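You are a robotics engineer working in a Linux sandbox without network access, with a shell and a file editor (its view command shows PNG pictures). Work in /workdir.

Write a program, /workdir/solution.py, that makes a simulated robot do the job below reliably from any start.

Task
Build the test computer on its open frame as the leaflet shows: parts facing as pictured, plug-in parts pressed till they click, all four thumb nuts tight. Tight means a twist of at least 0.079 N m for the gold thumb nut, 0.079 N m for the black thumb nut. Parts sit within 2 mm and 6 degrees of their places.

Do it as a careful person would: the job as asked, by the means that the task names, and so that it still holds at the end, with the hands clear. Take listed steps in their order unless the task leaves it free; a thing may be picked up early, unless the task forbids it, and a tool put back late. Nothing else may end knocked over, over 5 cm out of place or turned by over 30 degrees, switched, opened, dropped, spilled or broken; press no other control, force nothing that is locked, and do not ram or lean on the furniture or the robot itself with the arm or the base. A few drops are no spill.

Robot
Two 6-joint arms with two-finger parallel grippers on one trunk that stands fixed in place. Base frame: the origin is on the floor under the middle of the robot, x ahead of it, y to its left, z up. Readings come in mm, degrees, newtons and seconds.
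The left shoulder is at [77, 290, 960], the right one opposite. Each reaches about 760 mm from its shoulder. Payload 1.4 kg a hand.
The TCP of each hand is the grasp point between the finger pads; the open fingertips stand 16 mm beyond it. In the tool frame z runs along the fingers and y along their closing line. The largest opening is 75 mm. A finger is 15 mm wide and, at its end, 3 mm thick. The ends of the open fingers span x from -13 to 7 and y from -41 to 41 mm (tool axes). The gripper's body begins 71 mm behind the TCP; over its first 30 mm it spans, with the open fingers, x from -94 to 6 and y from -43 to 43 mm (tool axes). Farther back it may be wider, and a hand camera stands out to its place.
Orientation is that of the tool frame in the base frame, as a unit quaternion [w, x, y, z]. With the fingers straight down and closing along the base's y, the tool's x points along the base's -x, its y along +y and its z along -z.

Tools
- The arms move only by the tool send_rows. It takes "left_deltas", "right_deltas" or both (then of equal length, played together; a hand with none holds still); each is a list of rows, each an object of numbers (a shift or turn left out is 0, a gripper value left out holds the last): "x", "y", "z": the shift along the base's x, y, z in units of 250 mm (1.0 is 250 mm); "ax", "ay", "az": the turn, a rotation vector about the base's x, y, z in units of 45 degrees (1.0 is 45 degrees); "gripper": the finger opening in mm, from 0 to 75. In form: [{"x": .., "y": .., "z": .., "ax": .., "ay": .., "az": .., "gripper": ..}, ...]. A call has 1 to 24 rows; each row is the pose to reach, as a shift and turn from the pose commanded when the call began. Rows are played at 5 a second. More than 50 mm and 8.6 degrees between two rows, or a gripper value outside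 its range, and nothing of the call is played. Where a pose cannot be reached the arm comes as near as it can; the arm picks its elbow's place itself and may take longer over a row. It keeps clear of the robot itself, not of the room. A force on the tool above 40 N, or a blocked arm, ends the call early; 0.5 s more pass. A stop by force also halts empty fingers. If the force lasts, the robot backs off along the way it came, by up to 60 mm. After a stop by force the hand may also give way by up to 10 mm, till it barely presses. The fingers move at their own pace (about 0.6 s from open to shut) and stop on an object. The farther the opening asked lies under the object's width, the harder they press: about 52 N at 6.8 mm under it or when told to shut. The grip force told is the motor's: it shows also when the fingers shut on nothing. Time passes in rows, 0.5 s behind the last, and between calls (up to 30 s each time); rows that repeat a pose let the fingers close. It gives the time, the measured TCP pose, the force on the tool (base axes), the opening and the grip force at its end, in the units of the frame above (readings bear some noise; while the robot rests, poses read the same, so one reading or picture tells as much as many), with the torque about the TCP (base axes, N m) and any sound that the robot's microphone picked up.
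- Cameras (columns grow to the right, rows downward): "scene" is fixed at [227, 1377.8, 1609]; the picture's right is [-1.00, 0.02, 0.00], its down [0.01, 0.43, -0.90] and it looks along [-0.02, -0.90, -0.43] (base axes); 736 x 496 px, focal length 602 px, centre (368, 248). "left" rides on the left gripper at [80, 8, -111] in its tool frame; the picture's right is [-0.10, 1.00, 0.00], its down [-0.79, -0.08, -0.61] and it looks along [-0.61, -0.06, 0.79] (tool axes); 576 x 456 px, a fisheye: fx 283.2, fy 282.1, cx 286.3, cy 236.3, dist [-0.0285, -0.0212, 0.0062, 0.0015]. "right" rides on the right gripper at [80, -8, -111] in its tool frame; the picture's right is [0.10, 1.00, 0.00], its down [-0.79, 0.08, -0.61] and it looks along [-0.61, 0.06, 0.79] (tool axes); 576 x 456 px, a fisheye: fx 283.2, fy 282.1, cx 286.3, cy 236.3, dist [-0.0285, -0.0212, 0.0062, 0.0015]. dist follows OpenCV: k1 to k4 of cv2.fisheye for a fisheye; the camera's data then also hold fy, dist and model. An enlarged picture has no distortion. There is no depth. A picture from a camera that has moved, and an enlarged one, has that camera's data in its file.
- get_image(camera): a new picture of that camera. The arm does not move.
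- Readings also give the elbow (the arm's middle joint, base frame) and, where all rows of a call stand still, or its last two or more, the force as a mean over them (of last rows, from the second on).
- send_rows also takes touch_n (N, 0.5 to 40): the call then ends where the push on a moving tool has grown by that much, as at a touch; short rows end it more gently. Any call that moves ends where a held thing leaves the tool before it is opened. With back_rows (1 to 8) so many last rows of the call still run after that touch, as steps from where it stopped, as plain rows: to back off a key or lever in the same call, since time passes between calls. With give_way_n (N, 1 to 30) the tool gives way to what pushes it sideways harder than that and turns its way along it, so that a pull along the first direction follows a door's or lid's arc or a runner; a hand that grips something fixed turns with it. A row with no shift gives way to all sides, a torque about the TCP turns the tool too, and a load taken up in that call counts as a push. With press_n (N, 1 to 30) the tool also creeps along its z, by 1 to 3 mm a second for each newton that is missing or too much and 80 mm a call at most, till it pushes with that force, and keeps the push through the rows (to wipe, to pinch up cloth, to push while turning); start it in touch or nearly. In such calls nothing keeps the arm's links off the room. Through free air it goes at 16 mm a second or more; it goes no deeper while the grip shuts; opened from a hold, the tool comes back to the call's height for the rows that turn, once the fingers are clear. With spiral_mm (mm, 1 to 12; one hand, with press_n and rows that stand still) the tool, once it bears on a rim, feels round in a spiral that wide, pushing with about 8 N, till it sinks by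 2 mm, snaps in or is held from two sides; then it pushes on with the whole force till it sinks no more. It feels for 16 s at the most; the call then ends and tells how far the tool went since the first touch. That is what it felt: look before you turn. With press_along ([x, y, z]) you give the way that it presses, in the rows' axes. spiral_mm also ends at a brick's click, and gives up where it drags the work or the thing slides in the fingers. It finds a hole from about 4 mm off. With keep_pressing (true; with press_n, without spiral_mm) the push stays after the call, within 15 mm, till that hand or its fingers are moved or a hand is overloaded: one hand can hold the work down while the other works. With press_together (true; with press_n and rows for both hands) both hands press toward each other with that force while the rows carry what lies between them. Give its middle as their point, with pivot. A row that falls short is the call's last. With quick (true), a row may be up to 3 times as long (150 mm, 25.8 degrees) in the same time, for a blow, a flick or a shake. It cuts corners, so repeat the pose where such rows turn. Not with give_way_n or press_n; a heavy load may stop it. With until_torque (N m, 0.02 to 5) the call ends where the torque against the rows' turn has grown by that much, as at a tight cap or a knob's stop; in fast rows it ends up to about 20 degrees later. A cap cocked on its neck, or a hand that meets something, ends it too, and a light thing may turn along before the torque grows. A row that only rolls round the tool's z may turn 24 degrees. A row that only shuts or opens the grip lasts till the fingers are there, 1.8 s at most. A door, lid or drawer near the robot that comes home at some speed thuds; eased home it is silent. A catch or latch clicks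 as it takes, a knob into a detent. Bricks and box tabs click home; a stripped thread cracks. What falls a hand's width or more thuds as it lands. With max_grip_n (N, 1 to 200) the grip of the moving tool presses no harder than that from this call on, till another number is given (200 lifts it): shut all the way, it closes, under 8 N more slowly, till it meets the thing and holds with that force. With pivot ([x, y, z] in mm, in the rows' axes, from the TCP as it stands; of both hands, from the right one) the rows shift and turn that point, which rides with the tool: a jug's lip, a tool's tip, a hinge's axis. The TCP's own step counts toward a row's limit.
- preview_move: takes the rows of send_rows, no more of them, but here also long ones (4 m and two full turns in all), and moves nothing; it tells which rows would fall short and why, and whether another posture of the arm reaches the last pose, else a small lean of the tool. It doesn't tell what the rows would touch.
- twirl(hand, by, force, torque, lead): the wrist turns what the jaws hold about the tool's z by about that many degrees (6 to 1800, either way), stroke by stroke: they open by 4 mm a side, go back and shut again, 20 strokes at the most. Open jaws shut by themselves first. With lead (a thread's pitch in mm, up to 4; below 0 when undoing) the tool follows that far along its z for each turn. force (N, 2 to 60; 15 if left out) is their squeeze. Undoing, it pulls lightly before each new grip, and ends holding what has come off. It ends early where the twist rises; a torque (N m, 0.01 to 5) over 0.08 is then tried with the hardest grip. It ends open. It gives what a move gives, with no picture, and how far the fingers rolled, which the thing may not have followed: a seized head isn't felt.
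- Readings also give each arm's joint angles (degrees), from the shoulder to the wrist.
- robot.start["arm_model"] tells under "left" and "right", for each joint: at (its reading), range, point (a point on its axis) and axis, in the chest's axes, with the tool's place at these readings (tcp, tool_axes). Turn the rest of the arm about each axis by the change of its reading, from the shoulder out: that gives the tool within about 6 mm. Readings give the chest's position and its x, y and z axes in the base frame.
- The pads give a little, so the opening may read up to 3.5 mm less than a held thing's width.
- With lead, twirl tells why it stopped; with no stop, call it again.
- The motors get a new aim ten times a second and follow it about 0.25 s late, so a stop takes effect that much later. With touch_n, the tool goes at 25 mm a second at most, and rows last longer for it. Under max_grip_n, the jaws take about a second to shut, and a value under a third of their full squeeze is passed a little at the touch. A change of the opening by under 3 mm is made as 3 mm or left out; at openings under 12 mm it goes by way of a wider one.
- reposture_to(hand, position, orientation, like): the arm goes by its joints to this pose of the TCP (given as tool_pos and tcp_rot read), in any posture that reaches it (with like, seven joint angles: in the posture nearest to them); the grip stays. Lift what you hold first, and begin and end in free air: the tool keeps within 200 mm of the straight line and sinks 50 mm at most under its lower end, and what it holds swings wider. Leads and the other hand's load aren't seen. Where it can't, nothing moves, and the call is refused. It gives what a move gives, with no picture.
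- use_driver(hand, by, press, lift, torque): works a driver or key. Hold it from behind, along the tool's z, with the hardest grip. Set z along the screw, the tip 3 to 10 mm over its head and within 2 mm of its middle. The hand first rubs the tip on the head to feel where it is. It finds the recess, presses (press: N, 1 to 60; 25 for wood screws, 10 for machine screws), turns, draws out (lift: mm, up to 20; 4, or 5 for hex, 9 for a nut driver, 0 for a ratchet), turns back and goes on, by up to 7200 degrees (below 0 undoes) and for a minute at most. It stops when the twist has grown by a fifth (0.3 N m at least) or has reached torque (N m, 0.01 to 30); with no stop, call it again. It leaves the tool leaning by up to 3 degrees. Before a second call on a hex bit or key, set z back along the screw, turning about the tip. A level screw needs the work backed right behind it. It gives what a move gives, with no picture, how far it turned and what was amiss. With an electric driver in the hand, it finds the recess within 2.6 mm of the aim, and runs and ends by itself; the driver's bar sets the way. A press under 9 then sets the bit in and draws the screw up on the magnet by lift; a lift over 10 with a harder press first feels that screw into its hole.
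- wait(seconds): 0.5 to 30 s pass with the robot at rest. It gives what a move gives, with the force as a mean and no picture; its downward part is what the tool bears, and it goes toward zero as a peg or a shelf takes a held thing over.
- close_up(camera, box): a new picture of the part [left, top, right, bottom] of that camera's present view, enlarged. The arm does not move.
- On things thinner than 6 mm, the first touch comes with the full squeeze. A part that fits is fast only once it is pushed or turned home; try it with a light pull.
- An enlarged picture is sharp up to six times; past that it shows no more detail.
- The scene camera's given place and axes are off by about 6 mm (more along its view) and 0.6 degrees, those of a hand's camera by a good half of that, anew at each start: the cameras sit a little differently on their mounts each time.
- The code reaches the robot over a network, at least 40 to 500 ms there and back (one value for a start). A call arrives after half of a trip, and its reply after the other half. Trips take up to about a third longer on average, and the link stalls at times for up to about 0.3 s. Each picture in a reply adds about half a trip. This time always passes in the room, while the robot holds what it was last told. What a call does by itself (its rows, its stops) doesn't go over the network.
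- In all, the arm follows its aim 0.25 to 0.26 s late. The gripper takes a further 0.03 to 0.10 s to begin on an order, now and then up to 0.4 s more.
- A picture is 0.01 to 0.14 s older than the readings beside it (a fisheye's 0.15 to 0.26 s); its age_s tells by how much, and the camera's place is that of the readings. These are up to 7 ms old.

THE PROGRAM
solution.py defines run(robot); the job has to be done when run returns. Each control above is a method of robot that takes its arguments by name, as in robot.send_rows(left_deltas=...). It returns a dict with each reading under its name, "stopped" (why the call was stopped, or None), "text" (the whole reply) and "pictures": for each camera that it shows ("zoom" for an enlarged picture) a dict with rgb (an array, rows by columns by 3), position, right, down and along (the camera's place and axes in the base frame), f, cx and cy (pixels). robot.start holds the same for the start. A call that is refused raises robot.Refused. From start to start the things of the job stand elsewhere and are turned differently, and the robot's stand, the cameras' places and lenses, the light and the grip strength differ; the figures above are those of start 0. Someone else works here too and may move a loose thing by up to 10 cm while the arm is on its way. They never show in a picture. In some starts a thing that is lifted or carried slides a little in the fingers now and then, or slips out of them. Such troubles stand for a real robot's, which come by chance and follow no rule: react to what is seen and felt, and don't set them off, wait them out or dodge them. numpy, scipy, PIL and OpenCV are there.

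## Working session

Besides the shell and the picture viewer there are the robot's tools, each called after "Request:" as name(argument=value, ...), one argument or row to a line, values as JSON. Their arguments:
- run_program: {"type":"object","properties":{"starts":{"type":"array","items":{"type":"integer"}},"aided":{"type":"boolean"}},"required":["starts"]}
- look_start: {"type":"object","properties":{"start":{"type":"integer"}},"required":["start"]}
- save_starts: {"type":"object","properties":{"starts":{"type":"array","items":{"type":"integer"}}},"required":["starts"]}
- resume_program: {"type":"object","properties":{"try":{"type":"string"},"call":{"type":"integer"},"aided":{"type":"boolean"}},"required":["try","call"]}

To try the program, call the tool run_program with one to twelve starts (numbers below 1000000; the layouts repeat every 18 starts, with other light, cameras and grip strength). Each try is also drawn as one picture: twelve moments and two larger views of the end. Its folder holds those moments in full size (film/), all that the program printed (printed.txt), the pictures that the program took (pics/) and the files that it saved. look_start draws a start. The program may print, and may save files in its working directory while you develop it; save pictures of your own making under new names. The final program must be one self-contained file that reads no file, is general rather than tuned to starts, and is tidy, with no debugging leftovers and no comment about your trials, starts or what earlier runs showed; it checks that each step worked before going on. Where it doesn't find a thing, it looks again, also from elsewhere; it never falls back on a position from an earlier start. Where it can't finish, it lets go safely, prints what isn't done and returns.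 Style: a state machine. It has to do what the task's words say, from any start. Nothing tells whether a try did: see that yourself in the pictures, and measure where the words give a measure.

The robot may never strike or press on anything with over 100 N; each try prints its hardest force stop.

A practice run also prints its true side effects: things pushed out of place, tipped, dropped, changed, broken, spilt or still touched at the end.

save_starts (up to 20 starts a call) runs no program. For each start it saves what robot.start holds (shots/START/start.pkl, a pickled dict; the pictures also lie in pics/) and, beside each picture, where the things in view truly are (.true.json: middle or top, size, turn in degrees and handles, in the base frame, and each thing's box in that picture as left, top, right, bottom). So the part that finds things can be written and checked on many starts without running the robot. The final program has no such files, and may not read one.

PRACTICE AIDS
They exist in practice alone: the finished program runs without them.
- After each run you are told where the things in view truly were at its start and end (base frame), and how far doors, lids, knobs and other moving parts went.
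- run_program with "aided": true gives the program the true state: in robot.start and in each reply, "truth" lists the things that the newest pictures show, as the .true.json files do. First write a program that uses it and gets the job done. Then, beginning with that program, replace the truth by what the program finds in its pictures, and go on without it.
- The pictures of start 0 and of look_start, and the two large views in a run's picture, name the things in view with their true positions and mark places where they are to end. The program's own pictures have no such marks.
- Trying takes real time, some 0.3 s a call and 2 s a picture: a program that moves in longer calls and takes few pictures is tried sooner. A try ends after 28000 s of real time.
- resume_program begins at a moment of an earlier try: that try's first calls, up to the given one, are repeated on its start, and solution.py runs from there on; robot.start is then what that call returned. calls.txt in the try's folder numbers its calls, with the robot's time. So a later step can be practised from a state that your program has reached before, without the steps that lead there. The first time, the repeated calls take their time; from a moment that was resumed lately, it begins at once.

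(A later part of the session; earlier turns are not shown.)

```bash
cd /workdir; cat src/h_plan.py | tail -n +331; cat src/h_slide.py
```

```text
        if action == "hand_over":
            index = leaving[place, side, index]
            width = grasps.widths[index]
            return Move(action, self.arms[1 - side], grasps.frames[index], width, places[place], width + 16, cost)
        return Move(action, self.arms[side], grasps.frames[index], width, places[place], width + 2 * Relief.GAPS[leaving[place, index]], cost)

    def penalties(self, grasps, shunned):
        """Makes grasps dearer that are like ones that have failed."""
        result = np.zeros((2, len(grasps.frames)))
        for arm, frame in shunned:
            near = np.linalg.norm(grasps.frames[:, :3, 3] - frame[:3, 3], axis=1) < 12
            result[self.arms.index(arm)] += 3.0 * (near & (np.einsum("kij,ij->k", grasps.frames[:, :3, :3], frame[:3, :3]) > 2.9))
        return result

    def detours(self, thing, grasps, start, ahead, shunned):
        """Adds the costs to the goal by way of the bench and of the other hand."""
        kind, relief = thing.kind, self.relief(thing)
        taking = grasps.costs + self.penalties(grasps, shunned)
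        firm, leaning = kind.stands
        spots = self.bench_places(kind, relief, firm + leaning)
        standing, rooms = self.taking_costs(grasps, spots, relief, relief)
        after = np.arange(len(spots)).reshape(-1, len(firm + leaning), 8)
        after[:, len(firm):] = after[:, :1]
        meetings = self.air_places(kind)
        holding = self.air_costs(grasps, meetings) if kind.shape.radius > 25 else np.zeros((0, 2, len(grasps.frames)))
        partners = np.zeros(holding.shape, int)
        apart = hands_apart(grasps, grasps) if len(holding) else None
        value = ahead["deliver"].min(0, initial=np.inf)
        for _ in range(4):
            ahead["put_down"] = standing + (standing + taking + value).min((1, 2), keepdims=True)[after.ravel()] + self.REGRASP
            ahead["hand_over"] = np.full(holding.shape, np.inf)
            for place, side in itertools.product(range(len(holding)), (0, 1)):
                onward = holding[place, 1 - side] + taking[1 - side] + value[1 - side]
                givers, takers = np.flatnonzero(np.isfinite(holding[place, side])), np.flatnonzero(np.isfinite(onward))
                if len(givers) and len(takers):
                    pairs = np.where(apart[np.ix_(givers, takers)], onward[takers], np.inf)
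                    ahead["hand_over"][place, side, givers] = holding[place, side, givers] + pairs.min(1) + self.HANDOVER
                    partners[place, side, givers] = takers[pairs.argmin(1)]
            value = np.min([costs.min(0, initial=np.inf) for costs in ahead.values()], axis=0)
            if np.isfinite(start + value).any():
                break
        return [("put_down", spots, standing, rooms), ("hand_over", meetings, holding, partners)]

    def prod(self, thing, attempt):
        """The arm, the tool's pose on a standing part and the opening for pressing on its top."""
        size, crown = np.ptp(thing.shape.corners, axis=0)[:2], thing.kind.crown
        along, across = np.eye(3)[np.argsort(-size)]
        tips, touches = oblong((-5.9, 6.6), (-2.8, 2.8), TIP), []
        tilts = [np.eye(3), *(turn(axis * angle) for axis in (along, across) for angle in range(-40, 41, 10) if angle)]
        for tilt, closing in itertools.product(tilts, (along, -along, across, -across)):
            axes = tilt @ np.c_[np.cross(closing, -UP), closing, -UP]
            touching = tips[tips @ axes[2] < (tips @ axes[2]).min() + 0.1]
            spread = size.max() > 40 and abs(axes[:, 1] @ along) > 0.999
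            wobble = (size.min() < 20 < size.max() / 2) * (12.5 - np.ptp(touching @ axes.T @ across)) * (0.2 + 0.1 * norm(crown[:2]))
            touches.append((pose(crown - axes @ touching.mean(0), axes), 0.35 * size.max() * spread, wobble))
        touches = Grasps(*zip(*touches))
        costs = self.standing_costs(touches, raised(thing.pose, 5.0)[None], self.relief(), 3.0)[0][0] + touches.costs
        if not np.isfinite(costs).any():
            raise Trouble(f"the top of the {thing.name} is out of reach")
        for side, index in np.argwhere(np.isfinite(costs)):
            arm, frame = self.arms[side], touches.frames[index]
            strength = arm.strength(arm.calibration.exact(thing.pose @ frame), apply(inverse(frame), crown))
            costs[side, index] += max(36.0 + 4 * attempt - strength, 0.0) * (0.3 + 0.3 * attempt)
        side, index = np.unravel_index(costs.argmin(), costs.shape)
        return self.arms[side], touches.frames[index], touches.widths[index]

    def vantage(self, arm, thing):
        """The way to a pose from which an idle hand's camera sees a held part from the side, or None."""
        holder, mount, lens = thing.hand, arm.calibration.mount, arm.lens
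        foot = apply(thing.pose, (*thing.shape.middle[:2], thing.shape.low[2] + 10.0))
        hands = [hand_axes(yaw, pitch) for yaw in range(-150, 151, 15) for pitch in (-5, 10, 25)]
        tools = np.array([pose(foot - axes @ apply(mount, (0, 0, far)), axes) for axes in hands for far in (240, 290, 340)])
        eyes, points = tools @ mount, GLOVE.at(tools, np.full(len(tools), 75.0))
        costs = self.reach_costs(arm, tools) + np.linalg.norm(eyes[:, :3, 3] - foot, axis=1) / 100 - 8 * np.abs(eyes[:, :3, 2] @ holder.tool[:3, 1])
        apart = (placed(tools, -WRIST_TO_TCP[None])[:, 0, 1] - apply(holder.tool, -WRIST_TO_TCP)[1]) * arm.chain.mirror
        costs[(apart < 115) | (eyes[:, 0, 3] < 230) | ~self.relief().clear(points, np.full(points.shape[1], 5))] = np.inf
        rated = []
        for k in np.argsort(costs)[:min(np.isfinite(costs).sum(), 30)]:
            if min(hand_shape(75.0).distance(apply(inverse(raised(holder.tool, up)), points[k, ::2])).min() for up in (-25, 25, 75)) > 20:
                lens.eye = eyes[k]
                rated.append((costs[k] - 8 * self.scene.exposure(lens, thing), k))
        for _, k in sorted(rated)[:3]:
            with contextlib.suppress(Trouble):
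                return self.way(arm, arm.calibration.exact(tools[k]))

    # ---- drawing the frame nearer

    def berth(self):
        """Where the frame is handiest: between the trays, near the bench's edge, toward the left arm."""
        bench, frame = self.scene.bench.pose, self.scene.computer.pose
        square = rz(wrap(heading(bench) - heading(frame), 90)) @ frame[:3, :3]
        reach = np.abs(self.scene.computer.kind.shape.corners @ (bench[:3, :3].T @ square).T).max(0)
        x = max(BENCH_X[0] + reach[0] + 6.0, apply(inverse(bench), (430, 0, 0))[0])
        right, left = RACK_AT[1] + 120 + reach[1], -104 - reach[1]
        return pose(apply(bench, (x, max(left - 18.0, (left + right) / 2), 0)), square)

    @staticmethod
    def remoteness(frame, berth):
        away = (frame - berth)[:2, 3]
        return math.hypot(away[0], 0.6 * away[1]) + 1.2 * max(gap(frame, berth)[1] - 3.0, 0.0)

    def lane(self, berth, margin):
        """A block over the ground that the frame covers on its way."""
        corners = np.vstack([apply(frame, self.scene.computer.kind.shape.corners) for frame in (self.scene.computer.pose, berth)])
        corners = np.vstack([corners[:, :2] + margin * rz(angle)[:2, 0] for angle in range(0, 360, 45)])
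        return Shape([prism(corners[ConvexHull(corners).vertices], (BENCH_TOP - 10, BENCH_TOP + 200), None, sharp=False)])

    def reserved(self):
        """The strip beside the rack, if a flat fan is yet to be tipped up there."""
        strip = Shape([box((-130, 130), (-250, -100), (0, 100), None, pose(RACK_AT), sharp=False)])
        return [(strip, self.scene.bench.pose) for fan in self.scene.named("fan") if fan.local is not None and lean(fan.pose) > 60]

    def towed(self, frame, stud, shift):
        """The poses of the frame while it trails behind a stud that is drawn along."""
        frames = []
        for _ in range(6):
            point = apply(frame, (*stud, 0))
            arm = point - frame[:3, 3]
            frame = shifted(turned_about(frame, point, rz(math.degrees(np.cross(arm, shift / 6)[2] / (arm @ arm + 90.0 ** 2)))), shift / 6)
            frames.append(frame)
        return np.array(frames)

    def pull(self, berth):
        """The pull at a stud that brings the frame nearest to its berth, or None."""
        computer, relief = self.scene.computer, self.relief(self.scene.computer)
        rim = sheet([(-103, -123, 0), (103, -123, 0), (103, 123, 0), (-103, 123, 0)], 4.0)
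        feet = oblong((-94, 94), (-112, 112), 0)
        grasps = grasps_of(computer.kind)
        standing, _ = self.standing_costs(grasps, computer.pose[None], self.relief())

        def distance(frame):
            return self.remoteness(frame, berth)

        pulls = []
        for stud, length, angle in itertools.product(STUDS, (15, 25, 35, 50, 65), range(0, 360, 15)):
            shift = length * rz(angle)[:, 0]
            frames = self.towed(computer.pose, stud, shift)
            if (distance(frames[-1]) < distance(computer.pose) - 6 and relief.heights(placed(frames[1:], rim)).max() < BENCH_TOP + 1
                    and relief.heights(placed(frames, feet)).min() > BENCH_TOP - 1):
                own = np.linalg.norm(grasps.frames[:, :2, 3] - stud, axis=1) < 40
                ends = np.array([shifted(tool, shift) for tool in computer.pose @ grasps.frames])
                costs = standing[0] + grasps.costs + [np.where(own, self.reach_costs(arm, ends), np.inf) for arm in self.arms]
                side, k = np.unravel_index(costs.argmin(), costs.shape)
                cost = distance(frames[-1]) + costs.min()
                pulls.append(Move("draw", self.arms[side], grasps.frames[k], grasps.widths[k], frames[-1], 22.0, cost, shift))
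        return min((move for move in pulls if np.isfinite(move.cost)), key=lambda move: move.cost, default=None)

    # ---- ways through the air

    def lifted(self, arm, q, height, aside):
        """Joint positions on the way up to a height, as far as the joints allow, and out from beside the other hand."""
        tool = arm.calibration.tool(Posture(q, np.zeros(6)))
        near = gap(tool, self.arms[arm is self.arms[0]].tool)[0] < 220
        shift = np.array([0.0, near * aside * arm.chain.mirror, max(height - tool[2, 3], 0.0)])
        return [q] if norm(shift) < 2 else [q, *arm.line(tool, shifted(tool, shift))]

    def passes(self, arm, first, last, relief):
        """Whether the hand and its load get from one posture to another with room to spare."""
        count = math.ceil(np.abs(last - first).max() / 1.5) + 1
        tools = np.array([arm.calibration.tool(Posture(q, np.zeros(6))) for q in np.linspace(first, last, count + 1)])
        points = GLOVE.at(tools, np.full(len(tools), arm.opening))
        if arm.load is not None:
            points = np.concatenate([points, placed(tools @ arm.load.local, arm.load.kind.skin)], axis=1)
        if not relief.clear(points, np.full(points.shape[1], 5)).all():
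            return False
        other = self.arms[arm is self.arms[0]]
        obstacles = [(hand_shape(75.0), other.tool)] + ([(other.load.shape, other.load.pose)] if other.load else [])
        for shape, frame in obstacles:
            local = apply(inverse(frame), points[:, ::2].reshape(-1, 3))
            local = local[np.linalg.norm(local - shape.middle, axis=1) < shape.radius + 12]
            if len(local) and shape.distance(local).min() < 6.0:
                return False
        return True

    def way(self, arm, q):
        """Joint positions that lead to q: up, across and down."""
        relief = self.relief()
        for aside, height in itertools.product((0, 60, 130), BENCH_TOP + np.arange(40, 330, 35)):
            rise, fall = self.lifted(arm, arm.goal, height, aside), self.lifted(arm, q, height, aside)
            for between in ([], [arm.resting]):
                stops = [rise[-1], *between, fall[-1]]
                if (not between or height > BENCH_TOP + 220) and all(self.passes(arm, a, b, relief) for a, b in zip(stops, stops[1:])):
                    return rise[1:] + between + fall[::-1]
        raise Trouble(f"no free way for the {arm.side} arm")


# ------------------------------------------------- things that no grasp fits

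class Chart:
    """The cheapest ways along which a thing can slide from where it lies."""

    STEP = 5

    def __init__(self, thing, relief, arms):
        hull = ConvexHull((apply(thing.pose, thing.shape.corners) - thing.middle)[:, :2])
        inner, outer = -hull.equations[:, 2].max(), np.linalg.norm(hull.points, axis=1).max()
        floor = max(relief.heights(thing.middle[:2] + 0.8 * hull.points[hull.vertices]).min() - BENCH_TOP, 0.0)
        tall, low, edge = (relief.spaces(*limits)[::self.STEP, ::self.STEP]
                           for limits in ((-np.inf, floor + 6.0), (-np.inf, floor + 2.0), (-1.0, np.inf)))
        self.points = np.moveaxis(np.indices(tall.shape), 0, -1) * self.STEP + Relief.CORNER
        reach = np.min([np.linalg.norm(self.points - arm.chain.base[:2], axis=-1) for arm in arms], axis=0)
        danger = sum(weight * np.maximum(need - space, 0) for weight, need, space in (
            (0.6, outer + 6, tall), (6.0, inner + 2, tall), (0.2, outer + 4, low), (3.0, inner + 2, low),
            (0.5, 45, edge), (8.0, 18, edge), (0.03, reach, 520)))
        index, links = np.arange(tall.size).reshape(tall.shape), []
        for step in itertools.product(range(-2, 3), repeat=2):
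            if math.gcd(*step) == 1:
                here, there = index[2:-2, 2:-2].ravel(), np.roll(index, step, (0, 1))[2:-2, 2:-2].ravel()
                worse = np.maximum(danger.flat[there] - danger.flat[here], 0)
                links.append((self.STEP * norm(step) * (1 + 0.05 * danger.flat[there]) + 4.0 * worse, here, there))
        weights, *ends = map(np.concatenate, zip(*links))
        graph = coo_matrix((weights, ends), (tall.size,) * 2)
        self.costs, self.before = dijkstra(graph, indices=self.cell(thing.middle), return_predecessors=True)

    def cell(self, point):
        cells = np.rint((point[..., :2] - Relief.CORNER) / self.STEP).astype(int)
        return np.ravel_multi_index(tuple(np.moveaxis(cells, -1, 0)), self.points.shape[:2], mode="clip")

    def legs(self, goal):
        """Ends of straight first legs of the way to a point."""
        cells = [self.cell(goal)]
        while self.before[cells[-1]] >= 0:
            cells.append(self.before[cells[-1]])
        way = np.vstack([self.points.reshape(-1, 2)[cells[:0:-1]], goal[:2]])
        straight = [k for k in range(1, len(way)) if norm(way[k] - way[0]) < 130
                    and np.abs((way[:k] - way[0]) @ unit(way[k] - way[0])[::-1].dot(np.diag((1, -1)))).max() < 5.0]
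        return [way[k] for k in sorted({math.ceil(share * max(straight, default=0)) for share in (1.0, 0.6, 0.3)})]


def tipping_path(flip):
    """Tool poses and forces that roll the flat fan up over a tray's edge, which is the y axis, with x into the tray."""
    contact, tools, forces = np.array([-80.0, 0.0, 11.0]), [], []
    for angle in range(0, 91, 10):
        axes = hand_axes(180, np.interp(angle, (0, 90), (-20, 0))) @ rz(flip)
        tools.append(pose(ry(angle) @ contact - axes @ rz(-flip) @ (2.8 if flip else 6.6, 0, TIP), axes))
        forces.append(-6.0 * unit(ry(angle) @ contact))
    return np.array(tools), np.array(forces)


class Coaxer:
    """Plans to slide a thing under the fingertips until it can be grasped, or, for the flat fan, tipped up."""

    def __init__(self, planner):
        self.planner, self.scene, self.arms = planner, planner.scene, planner.arms

    def plan(self, thing):
        if not self.scene.is_loose(thing):
            return None
        relief = self.planner.relief(thing)
        chart = Chart(thing, relief, self.arms)
        if (thing.pose @ grasps_of(thing.kind).frames)[:, 2, 2].min() < -0.12:
            goal = self.handy_place(thing, relief, chart)
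            return None if goal is None else self.stroke(thing, relief, chart, goal, 0.0)
        tipping = self.tipping(thing, relief, chart)
        if tipping is None:
            return None
        goal = apply(tipping.place, (-48, 0, 0))
        askew = wrap(heading(tipping.place) - math.degrees(math.atan2(thing.pose[1, 1], thing.pose[0, 1])), 90)
        depth, along, _ = apply(inverse(tipping.place), thing.middle)
        if -64 < depth < -36 and abs(along) < 9 and abs(askew) < 16:
            return tipping
        return self.stroke(thing, relief, chart, goal, askew)

    def handy_place(self, thing, relief, chart):
        """The point nearest along the chart where the thing is easy to grasp, unless it is so where it lies."""
        points, grasps = chart.points[::3, ::3].reshape(-1, 2), grasps_of(thing.kind)
        points = points[np.argsort(chart.costs[chart.cell(points)])][6:1500]
        for part in [thing.middle[None, :2], *np.array_split(points, 30)]:
            places = np.array([shifted(thing.pose, np.r_[point - thing.middle[:2], 0]) for point in part])
            costs = (self.planner.taking_costs(grasps, places, relief, relief)[0] + grasps.costs).min((1, 2))
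            if costs.min() < (9.0 if len(part) > 1 else 7.0):
                return part[np.argmin(costs + chart.costs[chart.cell(part)] / 25)] if len(part) > 1 else None

    def tipping(self, thing, relief, chart):
        """The move that tips the flat fan up at the best place along the trays' edges."""
        walls = []
        for tray, frame in trays():
            corners = apply(self.scene.bench.pose @ frame, tray.solids[0].corners[4:])
            for first, last in zip(corners, np.roll(corners, -1, 0)):
                along = unit(last - first)
                axes = np.c_[np.cross(UP, along), -along, UP]
                walls += [pose(first + along * length, axes) for length in np.arange(25, norm(last - first) - 25, 4)]
        walls = np.array(walls)
        lying, standing, near = (relief.heights(placed(walls, sheet(oblong(xs, (-half, half), 0), 2.0))).max(1) - BENCH_TOP
                                 for xs, half in (((-92, -3), 44), ((2, 17), 44), ((2, 25), 54)))
        middles = placed(walls, np.array([[-48.0, 0, 0]]))[:, 0]
        aside = np.abs(np.einsum("ki,ki->k", thing.middle - middles, walls[:, :3, 1]))
        extra = chart.costs[chart.cell(middles)] / 40 + 3.0 * (near > 5) + np.minimum(aside, 12) / 8
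        good = (lying < 1) & (standing < 5) & (relief.heights(middles) > BENCH_TOP - 1)
        walls, extra, moves = walls[good], extra[good], []
        for flip, opening in ((0, 40.0), (90, 0.0), (-90, 0.0)):
            tools = tipping_path(flip)[0][::3]
            path = Grasps([shifted(tools[0], (-25, 0, 0)), *tools], [opening] * 5, np.zeros(5))
            costs = self.planner.standing_costs(path, walls, relief)[0].max(2) + extra[:, None] + abs(flip) / 30
            if np.isfinite(costs).any():
                k, side = np.unravel_index(costs.argmin(), costs.shape)
                moves.append(Move("tip_up", self.arms[side], flip, 0.0, walls[k], opening, costs.min()))
        return min(moves, key=lambda move: move.cost, default=None)

    def touches(self, thing, way):
        """Ways to set the fingertips on a thing's top, in its own frame."""
        offsets = [-5.0 * way] if thing.shape.radius < 20 else [0 * way, *(26.0 * rz(angle)[:, 0] for angle in range(0, 360, 45))]
        tips, touches = oblong((-5.9, 6.6), (-2.8, 2.8), TIP), []
        hands = [(hand_axes(yaw, pitch) @ rz(roll), roll) for yaw, pitch, roll in itertools.product(
            range(-90, 91, 15), (0, 15, 30, 45, 55, 64), (0, 60, -60, 90, -90, 115, -115))]
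        for offset in offsets:
            above = thing.middle + offset + 150.0 * UP
            drop = cast([(thing.shape, thing.pose)], above, -UP[None])[0][0]
            for axes, roll in hands if np.isfinite(drop) else ():
                point, heights = above - drop * UP, tips @ axes[2]
                frame = inverse(thing.pose) @ pose(point - axes @ tips[heights < heights.min() + 0.3].mean(0), axes)
                paired = thing.name == "fan" and not offset.any() and not roll
                touches.append((frame, 54.0 * paired, 0.02 * norm(offset) + 0.05 * abs(np.cross(offset, way)[2])))
        return Grasps(*zip(*touches))

    def stroke(self, thing, relief, chart, goal, askew):
        """The best straight slide along the way to a goal, which with two fingertips also turns the thing."""
        whole, moves = self.planner.relief(), []
        for end in chart.legs(goal):
            shift = np.r_[end - thing.middle[:2], 0.0]
            touches = self.touches(thing, unit(shift))
            start = self.planner.standing_costs(touches, raised(thing.pose, 3.5)[None], whole)[0][0] + touches.costs
            for paired in (False, True):
                chosen = np.isfinite(start).any(0) & ((touches.widths > 0) == paired)
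                angle = paired * np.clip(askew, -15 - 0.5 * norm(shift), 15 + 0.5 * norm(shift))
                places = np.array([shifted(turned_about(thing.pose, thing.middle, rz(share * angle)), share * shift)
                                   for share in (0.25, 0.5, 0.75, 1.0)])
                some = touches.some(chosen)
                costs = start[:, chosen] + self.planner.standing_costs(some, places, relief)[0].max(0)
                if np.isfinite(costs).any():
                    side, k = np.unravel_index(costs.argmin(), costs.shape)
                    cost = costs.min() - 12.0 * math.log(norm(shift) + 5) - 0.2 * abs(angle) - paired
                    moves.append(Move("drag", self.arms[side], some.frames[k], 0.0, places[-1], some.widths[k], cost, shift))
        return min(moves, key=lambda move: move.cost, default=None)
```

```bash
cd /workdir; head -330 src/i_skills.py
```

```text
# ---------------------------------------------------------------------- goals

class Seat:
    """Where a part belongs. rim: how far above it the part meets its socket. early: how far above it to let go."""

    good_enough = 10.0

    def __init__(self, computer, name, local, rim, forces=(5,), early=0.0):
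        self.computer, self.name, self.local, self.rim, self.forces, self.early = computer, name, local, rim, forces, early
        self.screwed, self.plugged = "nut" in name, len(forces) > 1
        self.started, self.fast, self.presses = False, False, 0

    def poses(self, kind):
        count = 24 if kind.repeats > 4 else kind.repeats
        return np.array([self.computer.pose @ self.local @ pose(axes=rz(360 * k / count)) for k in range(count)])

    def options(self, planner, thing, grasps):
        """The poses that count as seated, with the cost and finger room for each arm and grasp."""
        places = self.poses(thing.kind)
        released = np.array([raised(place, 3.5 if self.screwed else self.early) for place in places])
        relief = planner.relief(thing, extra=[(thing.shape, released[0])])
        costs, rooms = planner.standing_costs(grasps, released, relief, 3.0, 2.0)
        if self.screwed:
            turning = np.maximum.accumulate([np.roll(costs, steps, axis=0) for steps in range(7)])
            costs = np.minimum(turning[6], turning[3] + 8.0)
        return places, costs, rooms


class Aside:
    """Any free place on the bench outside a banned region."""

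    good_enough = 40.0

    def __init__(self, banned):
        self.banned = banned

    def options(self, planner, thing, grasps):
        relief = planner.relief(thing)
        places = planner.bench_places(thing.kind, relief, thing.kind.stands[0], self.banned)
        costs, rooms = planner.taking_costs(grasps, places, relief, relief)
        return places, costs + 6.0 * (places[:, 2, 2] < 0.9)[:, None, None], rooms


def seats(computer):
    """The leaflet's steps in their order."""
    def on_board(x, y, z):
        return pose(np.add(BOARD_ON_FRAME, (x, y, z)))

    x, y = CPU_AT
    firm = (6, 12, 18, 23, 27)
    steps = [("mainboard", on_board(0, 0, 0), 9.3),
             *(("gold nut", on_board(-HOLE_SPREAD, side * HOLE_SPREAD, 0), 7.7, (), 8.5) for side in (1, -1)),
             ("processor", on_board(x, y, 3.8), 2.0),
             ("contact frame", on_board(x, y, 5.9), 13.7),
             ("heat sink", on_board(-13, 53, 1), 3.8, firm),
             *(("black nut", on_board(x, y + side * STUD_SPREAD, 12.9), 6.7, (), 6.5) for side in (1, -1)),
             ("power module", on_board(-4, -76, 1), 9.9, firm),
             *(("memory", on_board(slot, 0, 1), 5.9, firm) for slot in (-44, -63)),
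             ("cooler", on_board(x, y, 7.6), 5.3, firm),
             ("fan", on_board(x + CRADLE_AT[0], y, 7.6 + CRADLE_AT[2] + 40), 18.0, (), 10.0),
             ("button", pose((-62, -99, PLATE_TOP)), 5.2, firm),
             ("drive", pose((35, -101, PLATE_TOP + 1)), 21.0, firm),
             ("card", on_board(16, 76, 1), 9.3, firm)]
    return [Seat(computer, *step) for step in steps]


# --------------------------------------------------------------------- skills

OUTLOOKS = (((400, 430, 1000), 10, 5), ((400, 150, 1000), -20, 5), ((500, 130, 990), -25, 20), ((520, 380, 990), -15, 20))
NOOKS = (((370, 300, 950), 0, -12), ((600, 220, 935), -10, 30), ((370, 150, 945), -45, -8), ((570, 70, 935), -30, 30),
         ((400, 400, 945), 45, 0), ((600, 400, 935), 10, 30))


def settled(kind, frame, floor):
    """The resting pose into which a thing falls from a pose close to it."""
    best = None
    for rest, k in itertools.product(kind.rests, range(kind.repeats)):
        rest = rest @ pose(axes=rz(360 * k / kind.repeats))
        swing = frame[:3, :3] @ rest[:3, :3].T
        if best is None or swing[2, 2] > best[0]:
            best = swing[2, 2], pose(axes=rz(heading(swing))) @ rest
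    lowest = kind.shape.corners[apply(frame, kind.shape.corners)[:, 2].argmin()]
    return shifted(best[1], np.r_[(apply(frame, lowest) - apply(best[1], lowest))[:2], floor])


class Skills:
    """What the hands can do, each with a check that it worked."""

    def __init__(self, scene):
        self.scene, self.planner, self.arms = scene, Planner(scene), scene.arms

    # ---- moving and looking

    def other(self, arm):
        return self.arms[arm is self.arms[0]]

    def travel(self, arm, q):
        arm.watching = False
        if self.scene.bench.local is None or not arm.oriented:
            arm.follow([q])
        else:
            arm.follow(self.planner.way(arm, q), 40.0 if arm.load is None else 30.0)

    def go(self, arm, tool):
        self.travel(arm, within_range(arm.calibration.exact(tool)))

    def park(self, arm):
        if np.abs(arm.goal - arm.resting).max() > 1.0:
            self.travel(arm, arm.resting)

    def make_way(self, arm):
        """Sends the other arm out of the way."""
        self.park(self.other(arm))

    def look_from(self, arm, outlook, first=False):
        (x, y, z), yaw, pitch = outlook
        mirror = arm.chain.mirror
        self.make_way(arm)
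        self.travel(arm, arm.chain.joints(pose((x, y * mirror, z), hand_axes(yaw * mirror, pitch))))
        if arm.load is None and arm.opening < 70:
            arm.grip(75)
        if not arm.oriented:
            self.scene.calibrate(arm)
        if first:
            self.scene.orient(arm)
        if arm.oriented:
            self.scene.scan(arm)

    def look_over(self, point, swing=0.0):
        """Scans the surroundings of a point with the nearer hand."""
        arm = min(self.arms, key=lambda arm: norm((point - arm.chain.base)[:2]))
        way = (point - arm.chain.base) * (1, 1, 0)
        x, y, _ = arm.chain.base + unit(way) * np.clip(norm(way), 330, 500)
        yaw, pitch = math.degrees(math.atan2(way[1], way[0])) + swing, np.interp(norm(way), (420, 600), (5, 22))
        self.look_from(arm, ((max(x, 330), y * arm.chain.mirror, BENCH_TOP + 195), yaw * arm.chain.mirror, pitch))

    def get_clear(self, arm):
        """Brings a hand up out of whatever it was at, and finds out whether it still holds its load."""
        if arm.load is not None:
            arm.grip(0)
            if arm.opening < arm.load.width - 4.5:
                self.lose(arm)
        if arm.load is None and 3 < arm.opening < 70:
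            arm.grip(arm.opening + 5)
        if arm.tool[2, 3] < BENCH_TOP + 185:
            self.withdraw(arm, 45.0)

    # ---- taking and leaving

    def pick(self, move, thing):
        """Takes a thing up, unless it turns out to lie otherwise than planned."""
        arm, planner = move.arm, self.planner
        self.make_way(arm)
        arm.grip(move.opening)
        self.go(arm, thing.pose @ move.grasp @ backed(STAND_OFF))
        if not self.find_again(arm, thing):
            return
        grasp = one_grasp(thing.kind, move.grasp, move.width)
        costs, rooms = planner.standing_costs(grasp, thing.pose[None], planner.relief(thing), steep=0.0)
        if not np.isfinite(costs[0, self.arms.index(arm), 0]):
            return
        if abs(move.width + 2 * Relief.GAPS[rooms[0, 0]] - move.opening) > 1:
            arm.grip(move.width + 2 * Relief.GAPS[rooms[0, 0]])
        self.close_on(arm, thing, move.grasp, move.width)
        arm.slide(raised(arm.tool, 35.0), 8.0)
        self.check_hold(arm)

    def headroom(self, thing, grasp):
        """How far to raise a grasp so that the fingers are over the thing."""
        tips = apply(thing.pose @ grasp, (0, 0, TIP))
        return max(apply(thing.pose, thing.shape.corners)[:, 2].max() - tips[2] + 18.0, 35.0)

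    def close_on(self, arm, thing, grasp, width):
        """Brings the open fingers round a thing and takes it."""
        before, near = (thing.pose @ grasp @ backed(distance) for distance in (32.0, 12.0))
        arm.follow(arm.line(arm.tool, before) + arm.line(before, near), 12.0)
        self.pinch(arm, thing, grasp, width, -10.0 * near[:3, 2])
        held = inverse(thing.pose) @ arm.tool
        square = turn(np.degrees(np.cross(held[:3, 1], grasp[:3, 1]))) if thing.kind.repeats <= 4 else np.eye(3)
        held = pose(held[:3, 3] + grasp[:3, 1] * ((grasp[:3, 3] - held[:3, 3]) @ grasp[:3, 1]), square @ held[:3, :3])
        thing.put(inverse(held), variances((1.1, 0.4, 1.0, 1.0, 1.5, 1.0)), arm)
        arm.load, thing.width = thing, width

    def pinch(self, arm, thing, grasp, width, back):
        depth = min(1.0, 0.06 * np.ptp(thing.shape.corners, axis=0).min() + 0.3)
        for attempt in range(7):
            arm.approach(thing.pose @ grasp, back)
            if attempt == 0 and not self.scene.look_at(arm, thing, STILL, SLIPPED if thing.hand else NUDGED):
                raise Trouble(f"the {thing.name} is not between the fingers")
            miss = (inverse(thing.pose @ grasp) @ arm.tool)[:3, 3]
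            trace("close_on miss", miss)
            if np.all(np.abs(miss) < np.array([1.5, 1.5, depth]) * (1 + 0.15 * attempt)):
                break
        arm.grip(0)
        trace("gripped", arm.opening, width)
        if not -4.0 < arm.opening - width < 2.5:
            arm.grip(width + 12)
            raise Trouble(f"the fingers shut to {arm.opening:.0f} mm on the {thing.name}")

    def check_hold(self, arm):
        thing = arm.load
        if arm.opening < thing.width - 4.5:
            raise Trouble(f"the {thing.name} slipped out of the fingers")

    def lose(self, arm):
        arm.load.forget()
        arm.load = None

    def let_go(self, arm, opening, spread=(1.0, 1.0, 1.0, 1.5, 1.5, 2.0)):
        thing, place = arm.load, arm.load.pose
        arm.grip(opening)
        thing.put(place, variances(spread))
        arm.load = None

    def put_down(self, move):
        arm, thing = move.arm, move.arm.load
        self.make_way(arm)
        self.go(arm, raised(move.place, 22.0) @ inverse(thing.local))
        self.check_hold(arm)
        self.scene.look_at(arm, thing, SLIDING, SLIPPED)
        arm.approach(raised(move.place, 4.0) @ inverse(thing.local), 10.0 * UP)
        arm.slide(raised(move.place, -2.5) @ inverse(thing.local), 2.5)
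        self.ease(arm)
        self.let_go(arm, move.opening)
        thing.local = settled(thing.kind, thing.local, apply(move.place, thing.shape.corners)[:, 2].min())
        arm.slide(raised(arm.tool @ backed(STAND_OFF), 3.0), 8.0)

    def hand_over(self, move, thing):
        giver, taker, scene = thing.hand, move.arm, self.scene
        self.make_way(giver)
        self.go(giver, move.place @ inverse(thing.local))
        self.check_hold(giver)
        scene.look_at(giver, thing, SLIDING, SLIPPED)
        taker.grip(move.opening)
        self.go(taker, thing.pose @ move.grasp @ backed(STAND_OFF))
        if not scene.look_at(taker, thing, UNSURE, SLIPPED):
            raise Trouble(f"the {taker.side} hand does not see the {thing.name} in the other one")
        width = thing.width
        self.close_on(taker, thing, move.grasp, move.width)
        giver.load = None
        taker.slide(taker.tool)
        giver.grip(width + 14)
        giver.slide(giver.tool @ backed(STAND_OFF), 10.0)
        self.park(giver)
        self.check_hold(taker)

    def draw(self, move):
        """Draws the frame along by one of its studs, taking some of its weight."""
        arm, scene, frame = move.arm, self.scene, self.scene.computer
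        self.make_way(arm)
        self.go(arm, raised(frame.pose @ move.grasp, 35.0))
        if not scene.look_at(arm, frame, STANDING, NUDGED):
            frame.forget()
            raise Trouble("the frame is not where it was")
        arm.grip(move.opening)
        arm.slide(raised(frame.pose @ move.grasp, 12.0))
        self.pinch(arm, frame, move.grasp, move.width, 10.0 * UP)
        start, tips = arm.tool, (0, 0, TIP - 4)
        with contextlib.suppress(Trouble):
            arm.haul(arm.line(start, shifted(start, move.shift)), 10.0 * unit(move.shift) + 8.0 * UP, tips)
        trace("drawn", move.shift, apply(arm.tool, tips) - apply(start, tips), gap(start, arm.tool), arm.force, arm.opening)
        arm.push(arm.tool, np.zeros(3), tips)
        shift = (apply(arm.tool, tips) - apply(start, tips)) * (1, 1, 0)
        stud = min(STUDS, key=lambda stud: norm(move.grasp[:2, 3] - stud))
        frame.put(self.planner.towed(frame.pose, stud, shift)[-1], variances((6, 6, 0.2, 0.1, 0.1, 5)))
        arm.grip(move.opening)
        self.withdraw(arm, 60.0)
        arm.grip(75)
        if not scene.measure(arm, scene.picture(arm), frame):
            frame.forget()

    def drag(self, move, thing):
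        """Slides a thing along under the fingertips."""
        arm, tips, force = move.arm, np.array([0.0, 0.0, TIP]), 4.0 if thing.shape.radius < 20 else 6.0
        self.make_way(arm)
        arm.grip(move.opening)
        self.go(arm, raised(thing.pose @ move.grasp, 30.0))
        if not self.find_again(arm, thing):
            return
        self.settle(arm, lambda: raised(thing.pose @ move.grasp, 4.0), 10.0 * UP)
        arm.slide(raised(thing.pose @ move.grasp, -1.0), 2.5)
        arm.push(arm.tool, -force * UP, tips)
        start, end = arm.tool, move.place @ move.grasp
        end[2, 3] = start[2, 3]
        arm.haul(arm.line(start, end), force * (0.45 * unit(move.shift) - UP), tips)
        trace("dragged", move.shift, apply(arm.tool, tips) - apply(start, tips), arm.force)
        arm.push(arm.tool, np.zeros(3), tips)
        self.withdraw(arm, 45.0)
        thing.put(move.place, variances((8, 8, 1.0, 1.5, 1.5, 10)))
        if not self.scene.look_at(arm, thing, least=0.47):
            thing.forget()

    def tip_up(self, move, thing):
        """Pushes the flat fan against a tray's edge and rolls it up on end over that edge."""
        arm, wall, tips = move.arm, move.place, np.array([0.0, 0.0, TIP])
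        tools, forces = tipping_path(move.grasp)
        self.make_way(arm)
        arm.grip(move.opening)
        self.go(arm, raised(wall @ shifted(tools[0], (-22, 0, 0)), 40.0))
        if not self.find_again(arm, thing):
            return
        outermost = apply(inverse(wall) @ thing.pose, thing.shape.corners)[:, 0].min()
        arm.approach(wall @ shifted(tools[0], (outermost + 76.0, 0, 0)), 25.0 * UP)
        tools, forces = wall @ tools, forces @ wall[:3, :3].T
        arm.haul(arm.line(arm.tool, tools[0]), 0.5 * forces[0], tips)
        arm.push(tools[0], forces[0], tips)
        trace("against", (inverse(tools[0]) @ arm.tool)[:3, 3], arm.force)
        arm.haul([arm.calibration.exact(tool) for tool in tools], forces, tips)
        trace("tipped", (inverse(tools[-1]) @ arm.tool)[:3, 3], arm.force)
        arm.push(arm.tool, np.zeros(3), tips)
        self.withdraw(arm, 45.0)
        arm.grip(75)
        thing.put(wall @ pose((8.5, 0, 40), rz(0 if thing.pose[2, 0] > 0 else 180)), variances((3, 5, 2, 3, 5, 4), wall[:3, :3]))
        if not self.scene.look_at(arm, thing, least=0.47):
            thing.forget()

    def find_again(self, arm, thing):
        """Whether a thing on the bench still lies much as it did."""
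        before = thing.pose
        if not self.scene.look_at(arm, thing, SETTLED, NUDGED, 0.38):
            thing.forget()
        return thing.local is not None and gap(before, thing.pose)[0] < 15

    def ease(self, arm):
        arm.push(arm.tool, -2.0 * UP, apply(arm.load.local, arm.load.shape.middle), 3)

    def withdraw(self, arm, height=40.0):
        arm.slide(raised(arm.tool, height), 8.0)
```

```bash
cd /workdir; tail -n +331 src/i_skills.py
```

```text
    # ---- fitting

    def place(self, seat):
        return self.scene.computer.pose @ seat.local

    def miss(self, thing, seat):
        """The largest sideways error at the lower corners of a part, and their least and greatest height."""
        feet = thing.shape.corners[thing.shape.corners[:, 2] < thing.shape.low[2] + 0.5]
        if thing.kind.repeats > 4:
            feet = feet.mean(0, keepdims=True)
        errors = apply(inverse(self.place(seat)) @ thing.pose, feet) - feet
        return errors[np.hypot(errors[:, 0], errors[:, 1]).argmax(), :2], np.array([errors[:, 2].min(), errors[:, 2].max()])

    def sight_in(self, arm, thing, seat):
        """Measures a part and the computer in one picture, and again from the side if the other hand is watching."""
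        scene, found, seen = self.scene, False, False
        for eye in (arm, self.other(arm))[:1 + self.other(arm).watching]:
            points = apply(thing.pose, thing.shape.corners)
            points = np.vstack([points[points[:, 2] < points[:, 2].min() + 70], self.place(seat)[:3, 3]])
            view = scene.zoom(eye, points, 22.0) if thing.shape.radius < 100 or eye is not arm else scene.picture(eye)
            found |= scene.measure(eye, view, scene.computer, STANDING, NUDGED)
            changes = (STANDING, TOPPLED) if thing.hand is None else (SLIDING if eye is arm else UNSURE, SLIPPED)
            seen |= scene.measure(eye, view, thing, *changes)
        if not found:
            scene.computer.forget()
            raise Trouble("the computer is not where it was")
        return seen

    def call_witness(self, thing):
        """Has the idle hand come and watch a held part from the side."""
        arm = self.other(thing.hand)
        path = None if arm.watching else self.planner.vantage(arm, thing)
        trace("witness", path and path[-1])
        if path is not None:
            if arm.opening < 70:
                arm.grip(75)
            arm.follow(path)
            arm.watching = True

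    def watch(self, arm, thing, seat):
        self.check_hold(arm)
        if not self.sight_in(arm, thing, seat):
            raise Trouble(f"the {thing.name} is not seen in the fingers")

    def hover(self, arm, thing, seat):
        """Brings a held part just over its socket."""
        for attempt in range(4):
            arm.approach(raised(self.place(seat), seat.rim + 2.8) @ inverse(thing.local), 10.0 * UP)
            if attempt == 0:
                self.watch(arm, thing, seat)
            across, heights = self.miss(thing, seat)
            trace("hover", across, heights.min(), heights.max(), arm.goal - arm.posture.q)
            if norm(across) < 1.0 + 0.2 * attempt:
                return

    def lower(self, arm, thing, seat, height):
        """Aims a held part at a height over its place."""
        arm.slide(raised(self.place(seat), height) @ inverse(thing.local), 2.5)
        trace("lower", *self.miss(thing, seat), arm.force, arm.heard)

    def bear_down(self, arm, thing, seat, force):
        """Presses a held part straight down where it stands."""
        arm.push(arm.tool, -force * UP, apply(thing.local, (0, 0, thing.shape.low[2])))
        trace("bear", force, *self.miss(thing, seat), arm.force, arm.heard)

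    def inside(self, thing, seat):
        across, heights = self.miss(thing, seat)
        if seat.rim < 3.0:
            return norm(across) < 1.2 and heights.max() < seat.rim + 0.3
        return norm(across) < 2.2 and heights.max() < seat.rim - min(2.0, 0.35 * seat.rim)

    def carry_to(self, arm, thing, seat):
        self.make_way(arm)
        self.go(arm, raised(self.place(seat), seat.rim + 16.0) @ inverse(thing.local))
        self.check_hold(arm)
        if thing.width < 18 and thing.shape.radius > 25:
            self.call_witness(thing)
        self.watch(arm, thing, seat)

    def feel_in(self, arm, thing, seat, radius):
        """Lowers a held part into its socket, feeling round for it if it lands on the rim."""
        self.hover(arm, thing, seat)
        self.lower(arm, thing, seat, seat.rim - 3.0)
        if not self.inside(thing, seat):
            self.bear_down(arm, thing, seat, 4.0)
        if not self.inside(thing, seat):
            foot = apply(thing.local, (0, 0, thing.shape.low[2]))
            arm.stir(raised(self.place(seat), seat.rim - 1.0) @ inverse(thing.local), radius, 4.0, foot)
            trace("stir", *self.miss(thing, seat), arm.force, arm.heard)

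    def look_in_touch(self, arm, thing, seat):
        self.call_witness(thing)
        arm.calibration.wander(20.0)
        self.watch(arm, thing, seat)
        arm.calibration.wander(20.0)
        trace("in touch", *self.miss(thing, seat))

    def insert(self, arm, thing, seat, radius):
        """One try at setting a held part into its socket and pressing it home. Gives whether it is in."""
        self.feel_in(arm, thing, seat, radius)
        if not self.inside(thing, seat) and not arm.clicks:
            self.look_in_touch(arm, thing, seat)
        across, heights = self.miss(thing, seat)
        if self.inside(thing, seat):
            self.lower(arm, thing, seat, seat.early - 1.5)
        elif not (seat.plugged and norm(across) < 1.3 and heights.max() < seat.rim - 0.5):
            return arm.clicks > 0
        limit = arm.strength(arm.posture.q, thing.local[:3, 3])
        for force in np.unique(np.minimum(seat.forces, limit)):
            if not arm.clicks:
                self.bear_down(arm, thing, seat, force)
        self.ease(arm)
        if heights.max() > seat.rim - 2.5 and seat.plugged and not arm.clicks:
            self.look_in_touch(arm, thing, seat)
            return self.inside(thing, seat)
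        return True

    def fit(self, move, seat):
        """Sets a held part into its place, presses it till it clicks if it is to, and lets go of it."""
        arm, thing = move.arm, move.arm.load
        self.carry_to(arm, thing, seat)
        arm.clicks = 0
        if not any(self.insert(arm, thing, seat, radius) for radius in (1.5, 2.0, 2.0, 2.5, 3.0)):
            raise Trouble(f"the {thing.name} does not go into its place")
        seat.fast = seat.plugged and arm.clicks > 0
        self.let_go(arm, move.opening)
        self.expect(thing, seat)
        self.withdraw(arm, self.headroom(thing, inverse(thing.pose) @ arm.tool))

    def expect(self, thing, seat):
        """Takes a part that has been let go of to be in its socket."""
        height = 0.3 * seat.rim * (seat.plugged and not seat.fast)
        thing.put_on(self.scene.computer, raised(seat.local, height), variances((0.4, 0.4, 1.0 + 0.5 * height, 1.0, 1.0, 0.7)))

    def press(self, thing, seat):
        """Sets a part that stands in its socket upright under the fingertips, and presses it until it clicks."""
        arm, touch, opening = self.planner.prod(thing, seat.presses)
        self.make_way(arm)
        self.go(arm, raised(thing.pose @ touch, 25.0))
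        self.sight_in(arm, thing, seat)
        arm.grip(opening)
        upright, tips = self.place(seat) @ touch, apply(inverse(touch), thing.kind.crown)
        sway = apply(thing.pose - self.place(seat), thing.kind.crown)
        way = -unit(upright[:3, :3] @ touch[:3, :3].T @ thing.kind.crown)
        self.settle(arm, lambda: raised(shifted(upright, sway), 3.0), 8.0 * UP)
        arm.clicks = 0
        arm.slide(raised(shifted(upright, sway), -1.0), 2.5)
        limit = arm.strength(arm.posture.q, tips)
        with contextlib.suppress(Trouble):
            arm.push(arm.tool, -5.0 * UP, tips)
            arm.haul(arm.line(arm.tool, raised(upright, (arm.tool - upright)[2, 3])), 5.0 * way, tips)
            for force in np.unique(np.minimum((14, 21, 27, 31, 35), limit)):
                if not arm.clicks:
                    arm.push(raised(upright, (arm.tool - upright)[2, 3]), force * way, tips)
                    trace("press", force, (arm.tool - upright)[:3, 3], turn_of(arm.tool @ inverse(upright)), arm.force, arm.heard)
            if not arm.clicks and seat.presses > 0:
                arm.push(arm.tool, min(46.0, 2.2 * limit) * way, tips, 2)
            elif not arm.clicks and limit < 30:
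                arm.lean_on(way, tips)
        seat.fast |= arm.clicks > 0
        arm.push(arm.tool, np.zeros(3), tips, 3)
        self.expect(thing, seat)
        self.withdraw(arm, 25.0)
        return arm

    def settle(self, arm, target, back):
        """Comes to a pose again and again until the hand is close to it."""
        for attempt in range(4):
            arm.approach(target(), back)
            if norm((arm.tool - target())[:2, 3]) < 1.2 + 0.3 * attempt:
                return

    # ---- thumb nuts

    def orbit(self, arm, tool, middle, relief, elbow):
        """How far a hand can go round a vertical axis from a pose: clockwise (below zero) and the other way."""
        angles = np.arange(-240, 241, 10)
        tools = np.array([turned_about(tool, middle, rz(angle)) for angle in angles])
        q = arm.calibration.roughly(tools)
        free = (leeway(q) > 3) & np.isfinite(self.planner.reach_costs(arm, tools)) & (q[:, 2] > elbow)
        free &= (relief.room(tools, np.full(len(tools), 15.0)) >= 0) & (np.abs(q[:, 5] - q[24, 5]) < np.abs(angles) + 60)
        return angles[(angles <= 0) & ~free].max(initial=-250) + 10, angles[(angles >= 0) & ~free].min(initial=250) - 10

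    def start_nut(self, arm, thing, seat):
        """Gets a held nut onto its stud and turns it until it holds against a light pull."""
        for radius in (1.5, 2.0, 2.0, 2.5, 3.0):
            self.feel_in(arm, thing, seat, radius)
            start, middle = arm.tool, thing.pose[:3, 3]
            angle = np.clip(self.orbit(arm, raised(start, 6.0), middle, self.planner.relief(), 25)[0], -120, -40)
            arm.spin(start, angle, 7.0, -4.0 * UP, middle)
            low = self.miss(thing, seat)[1].max()
            arm.push(arm.tool, 6.5 * UP, np.zeros(3))
            high = self.miss(thing, seat)[1].max()
            trace("start nut", angle, low, high, arm.force, arm.opening)
            self.check_hold(arm)
            if high < low + 4.5:
                return
            self.withdraw(arm, 12.0)
            arm.spin(arm.tool, -angle, 12.0)
        raise Trouble(f"the {thing.name} does not catch its thread")

    def strokes(self, arm, thing, seat):
        """The worth of the handiest stroke round a nut's place, the hand's pose at its end and its angle."""
        middle, relief, options = self.place(seat)[:3, 3], self.planner.relief(thing), []
        way = middle - arm.chain.base
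        for pitch, swing in itertools.product((0, 10, 20, 30, 40), (0, 45, -45)):
            axes = hand_axes(math.degrees(math.atan2(way[1], way[0])) + swing, pitch)
            tool = pose(middle + UP * (seat.early + 3.0 + 0.06 * pitch) - axes[:, 2] * (TIP - 3.0), axes)
            first, last = self.orbit(arm, tool, middle, relief, 38)
            options.append((last - first - 1.5 * pitch - 200 * (last - first < 40), turned_about(tool, middle, rz(first)), last - first))
        return max(options, key=lambda option: option[0])

    def fasten(self, move, seat):
        """Starts a held nut on its stud and lets go of it."""
        arm, thing = move.arm, move.arm.load
        self.carry_to(arm, thing, seat)
        self.start_nut(arm, thing, seat)
        seat.started = True
        self.ease(arm)
        self.let_go(arm, 21.0)
        self.withdraw(arm, 18.0)

    def tighten(self, thing, seat):
        """Turns a started nut stroke by stroke until the wrist feels it tight."""
        def worth(option):
            return option[1] + 90 * (gap(option[0].tool, thing.pose)[0] < 60)

        thing.put_on(self.scene.computer, raised(seat.local, 3.0), variances((0.3, 0.3, 2.0, 0.5, 0.5, 1.0)))
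        arm, _, end, angle = max(((arm, *self.strokes(arm, thing, seat)) for arm in self.arms), key=worth)
        trace("strokes", arm.side, end[2, 2], angle)
        if angle < 30:
            raise Trouble(f"no hand can go round the {thing.name}")
        end = self.stand_round(arm, thing, seat, end)
        middle, hard = self.place(seat)[:3, 3], 0
        for _ in range(math.ceil(3400 / angle)):
            arm.spin(end, angle, 22.0, middle=middle, opening=21.0)
            arm.spin(turned_about(end, middle, rz(angle)), -angle, 18.0, middle=middle, opening=0.0)
            lag, torque = arm.chain.mirror * (arm.posture.q[5] - arm.aim[5]), -arm.moment @ arm.tool[:3, 2]
            trace("stroke", lag, torque, arm.opening, (arm.tool - end)[:3, 3], arm.heard)
            if arm.opening < 10.0:
                seat.started = False
                thing.forget()
                raise Trouble(f"the {thing.name} has left its stud")
            hard = hard + 1 if lag > 1.15 or lag > 0.8 and torque > 0.1 else 0
            if hard == 2:
                seat.fast = True
                arm.grip(21.0)
                self.expect(thing, seat)
                self.withdraw(arm, 25.0)
                return arm
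        raise Trouble(f"the {thing.name} does not get tight")

    def stand_round(self, arm, thing, seat, tool):
        """Brings the open fingers round a nut on its stud."""
        local = inverse(self.place(seat)) @ tool
        if gap(arm.tool, thing.pose)[0] < 60:
            arm.follow([arm.calibration.exact(raised(tool, 18.0))])
        else:
            self.make_way(arm)
            self.go(arm, raised(tool, 30.0))
            self.sight_in(arm, thing, seat)
        tool = self.place(seat) @ local
        if abs(arm.opening - 21.0) > 3:
            arm.grip(21.0)
        arm.approach(raised(tool, 9.0), 9.0 * UP)
        arm.slide(tool, 3.0)
        return tool

    def inspect(self, arm, thing, seat):
        """Looks at a part that has been let go of. Gives its sideways error and its height over its place."""
        arm.grip(75)
        if not self.sight_in(arm, thing, seat):
            return np.inf, np.inf
        across, heights = self.miss(thing, seat)
        trace("inspect", across, heights.min(), heights.max())
        return norm(across), heights.max()

    def join(self, thing, seat):
        """Makes a fitted part one with the computer."""
        computer = self.scene.computer
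        computer.shape = joined([(computer.shape, pose()), (thing.shape, seat.local)])
        computer.kind = Kind(computer.shape, GREEN, 0.0, rests=[pose()])
        self.scene.things.remove(thing)
        thing.local = None
```

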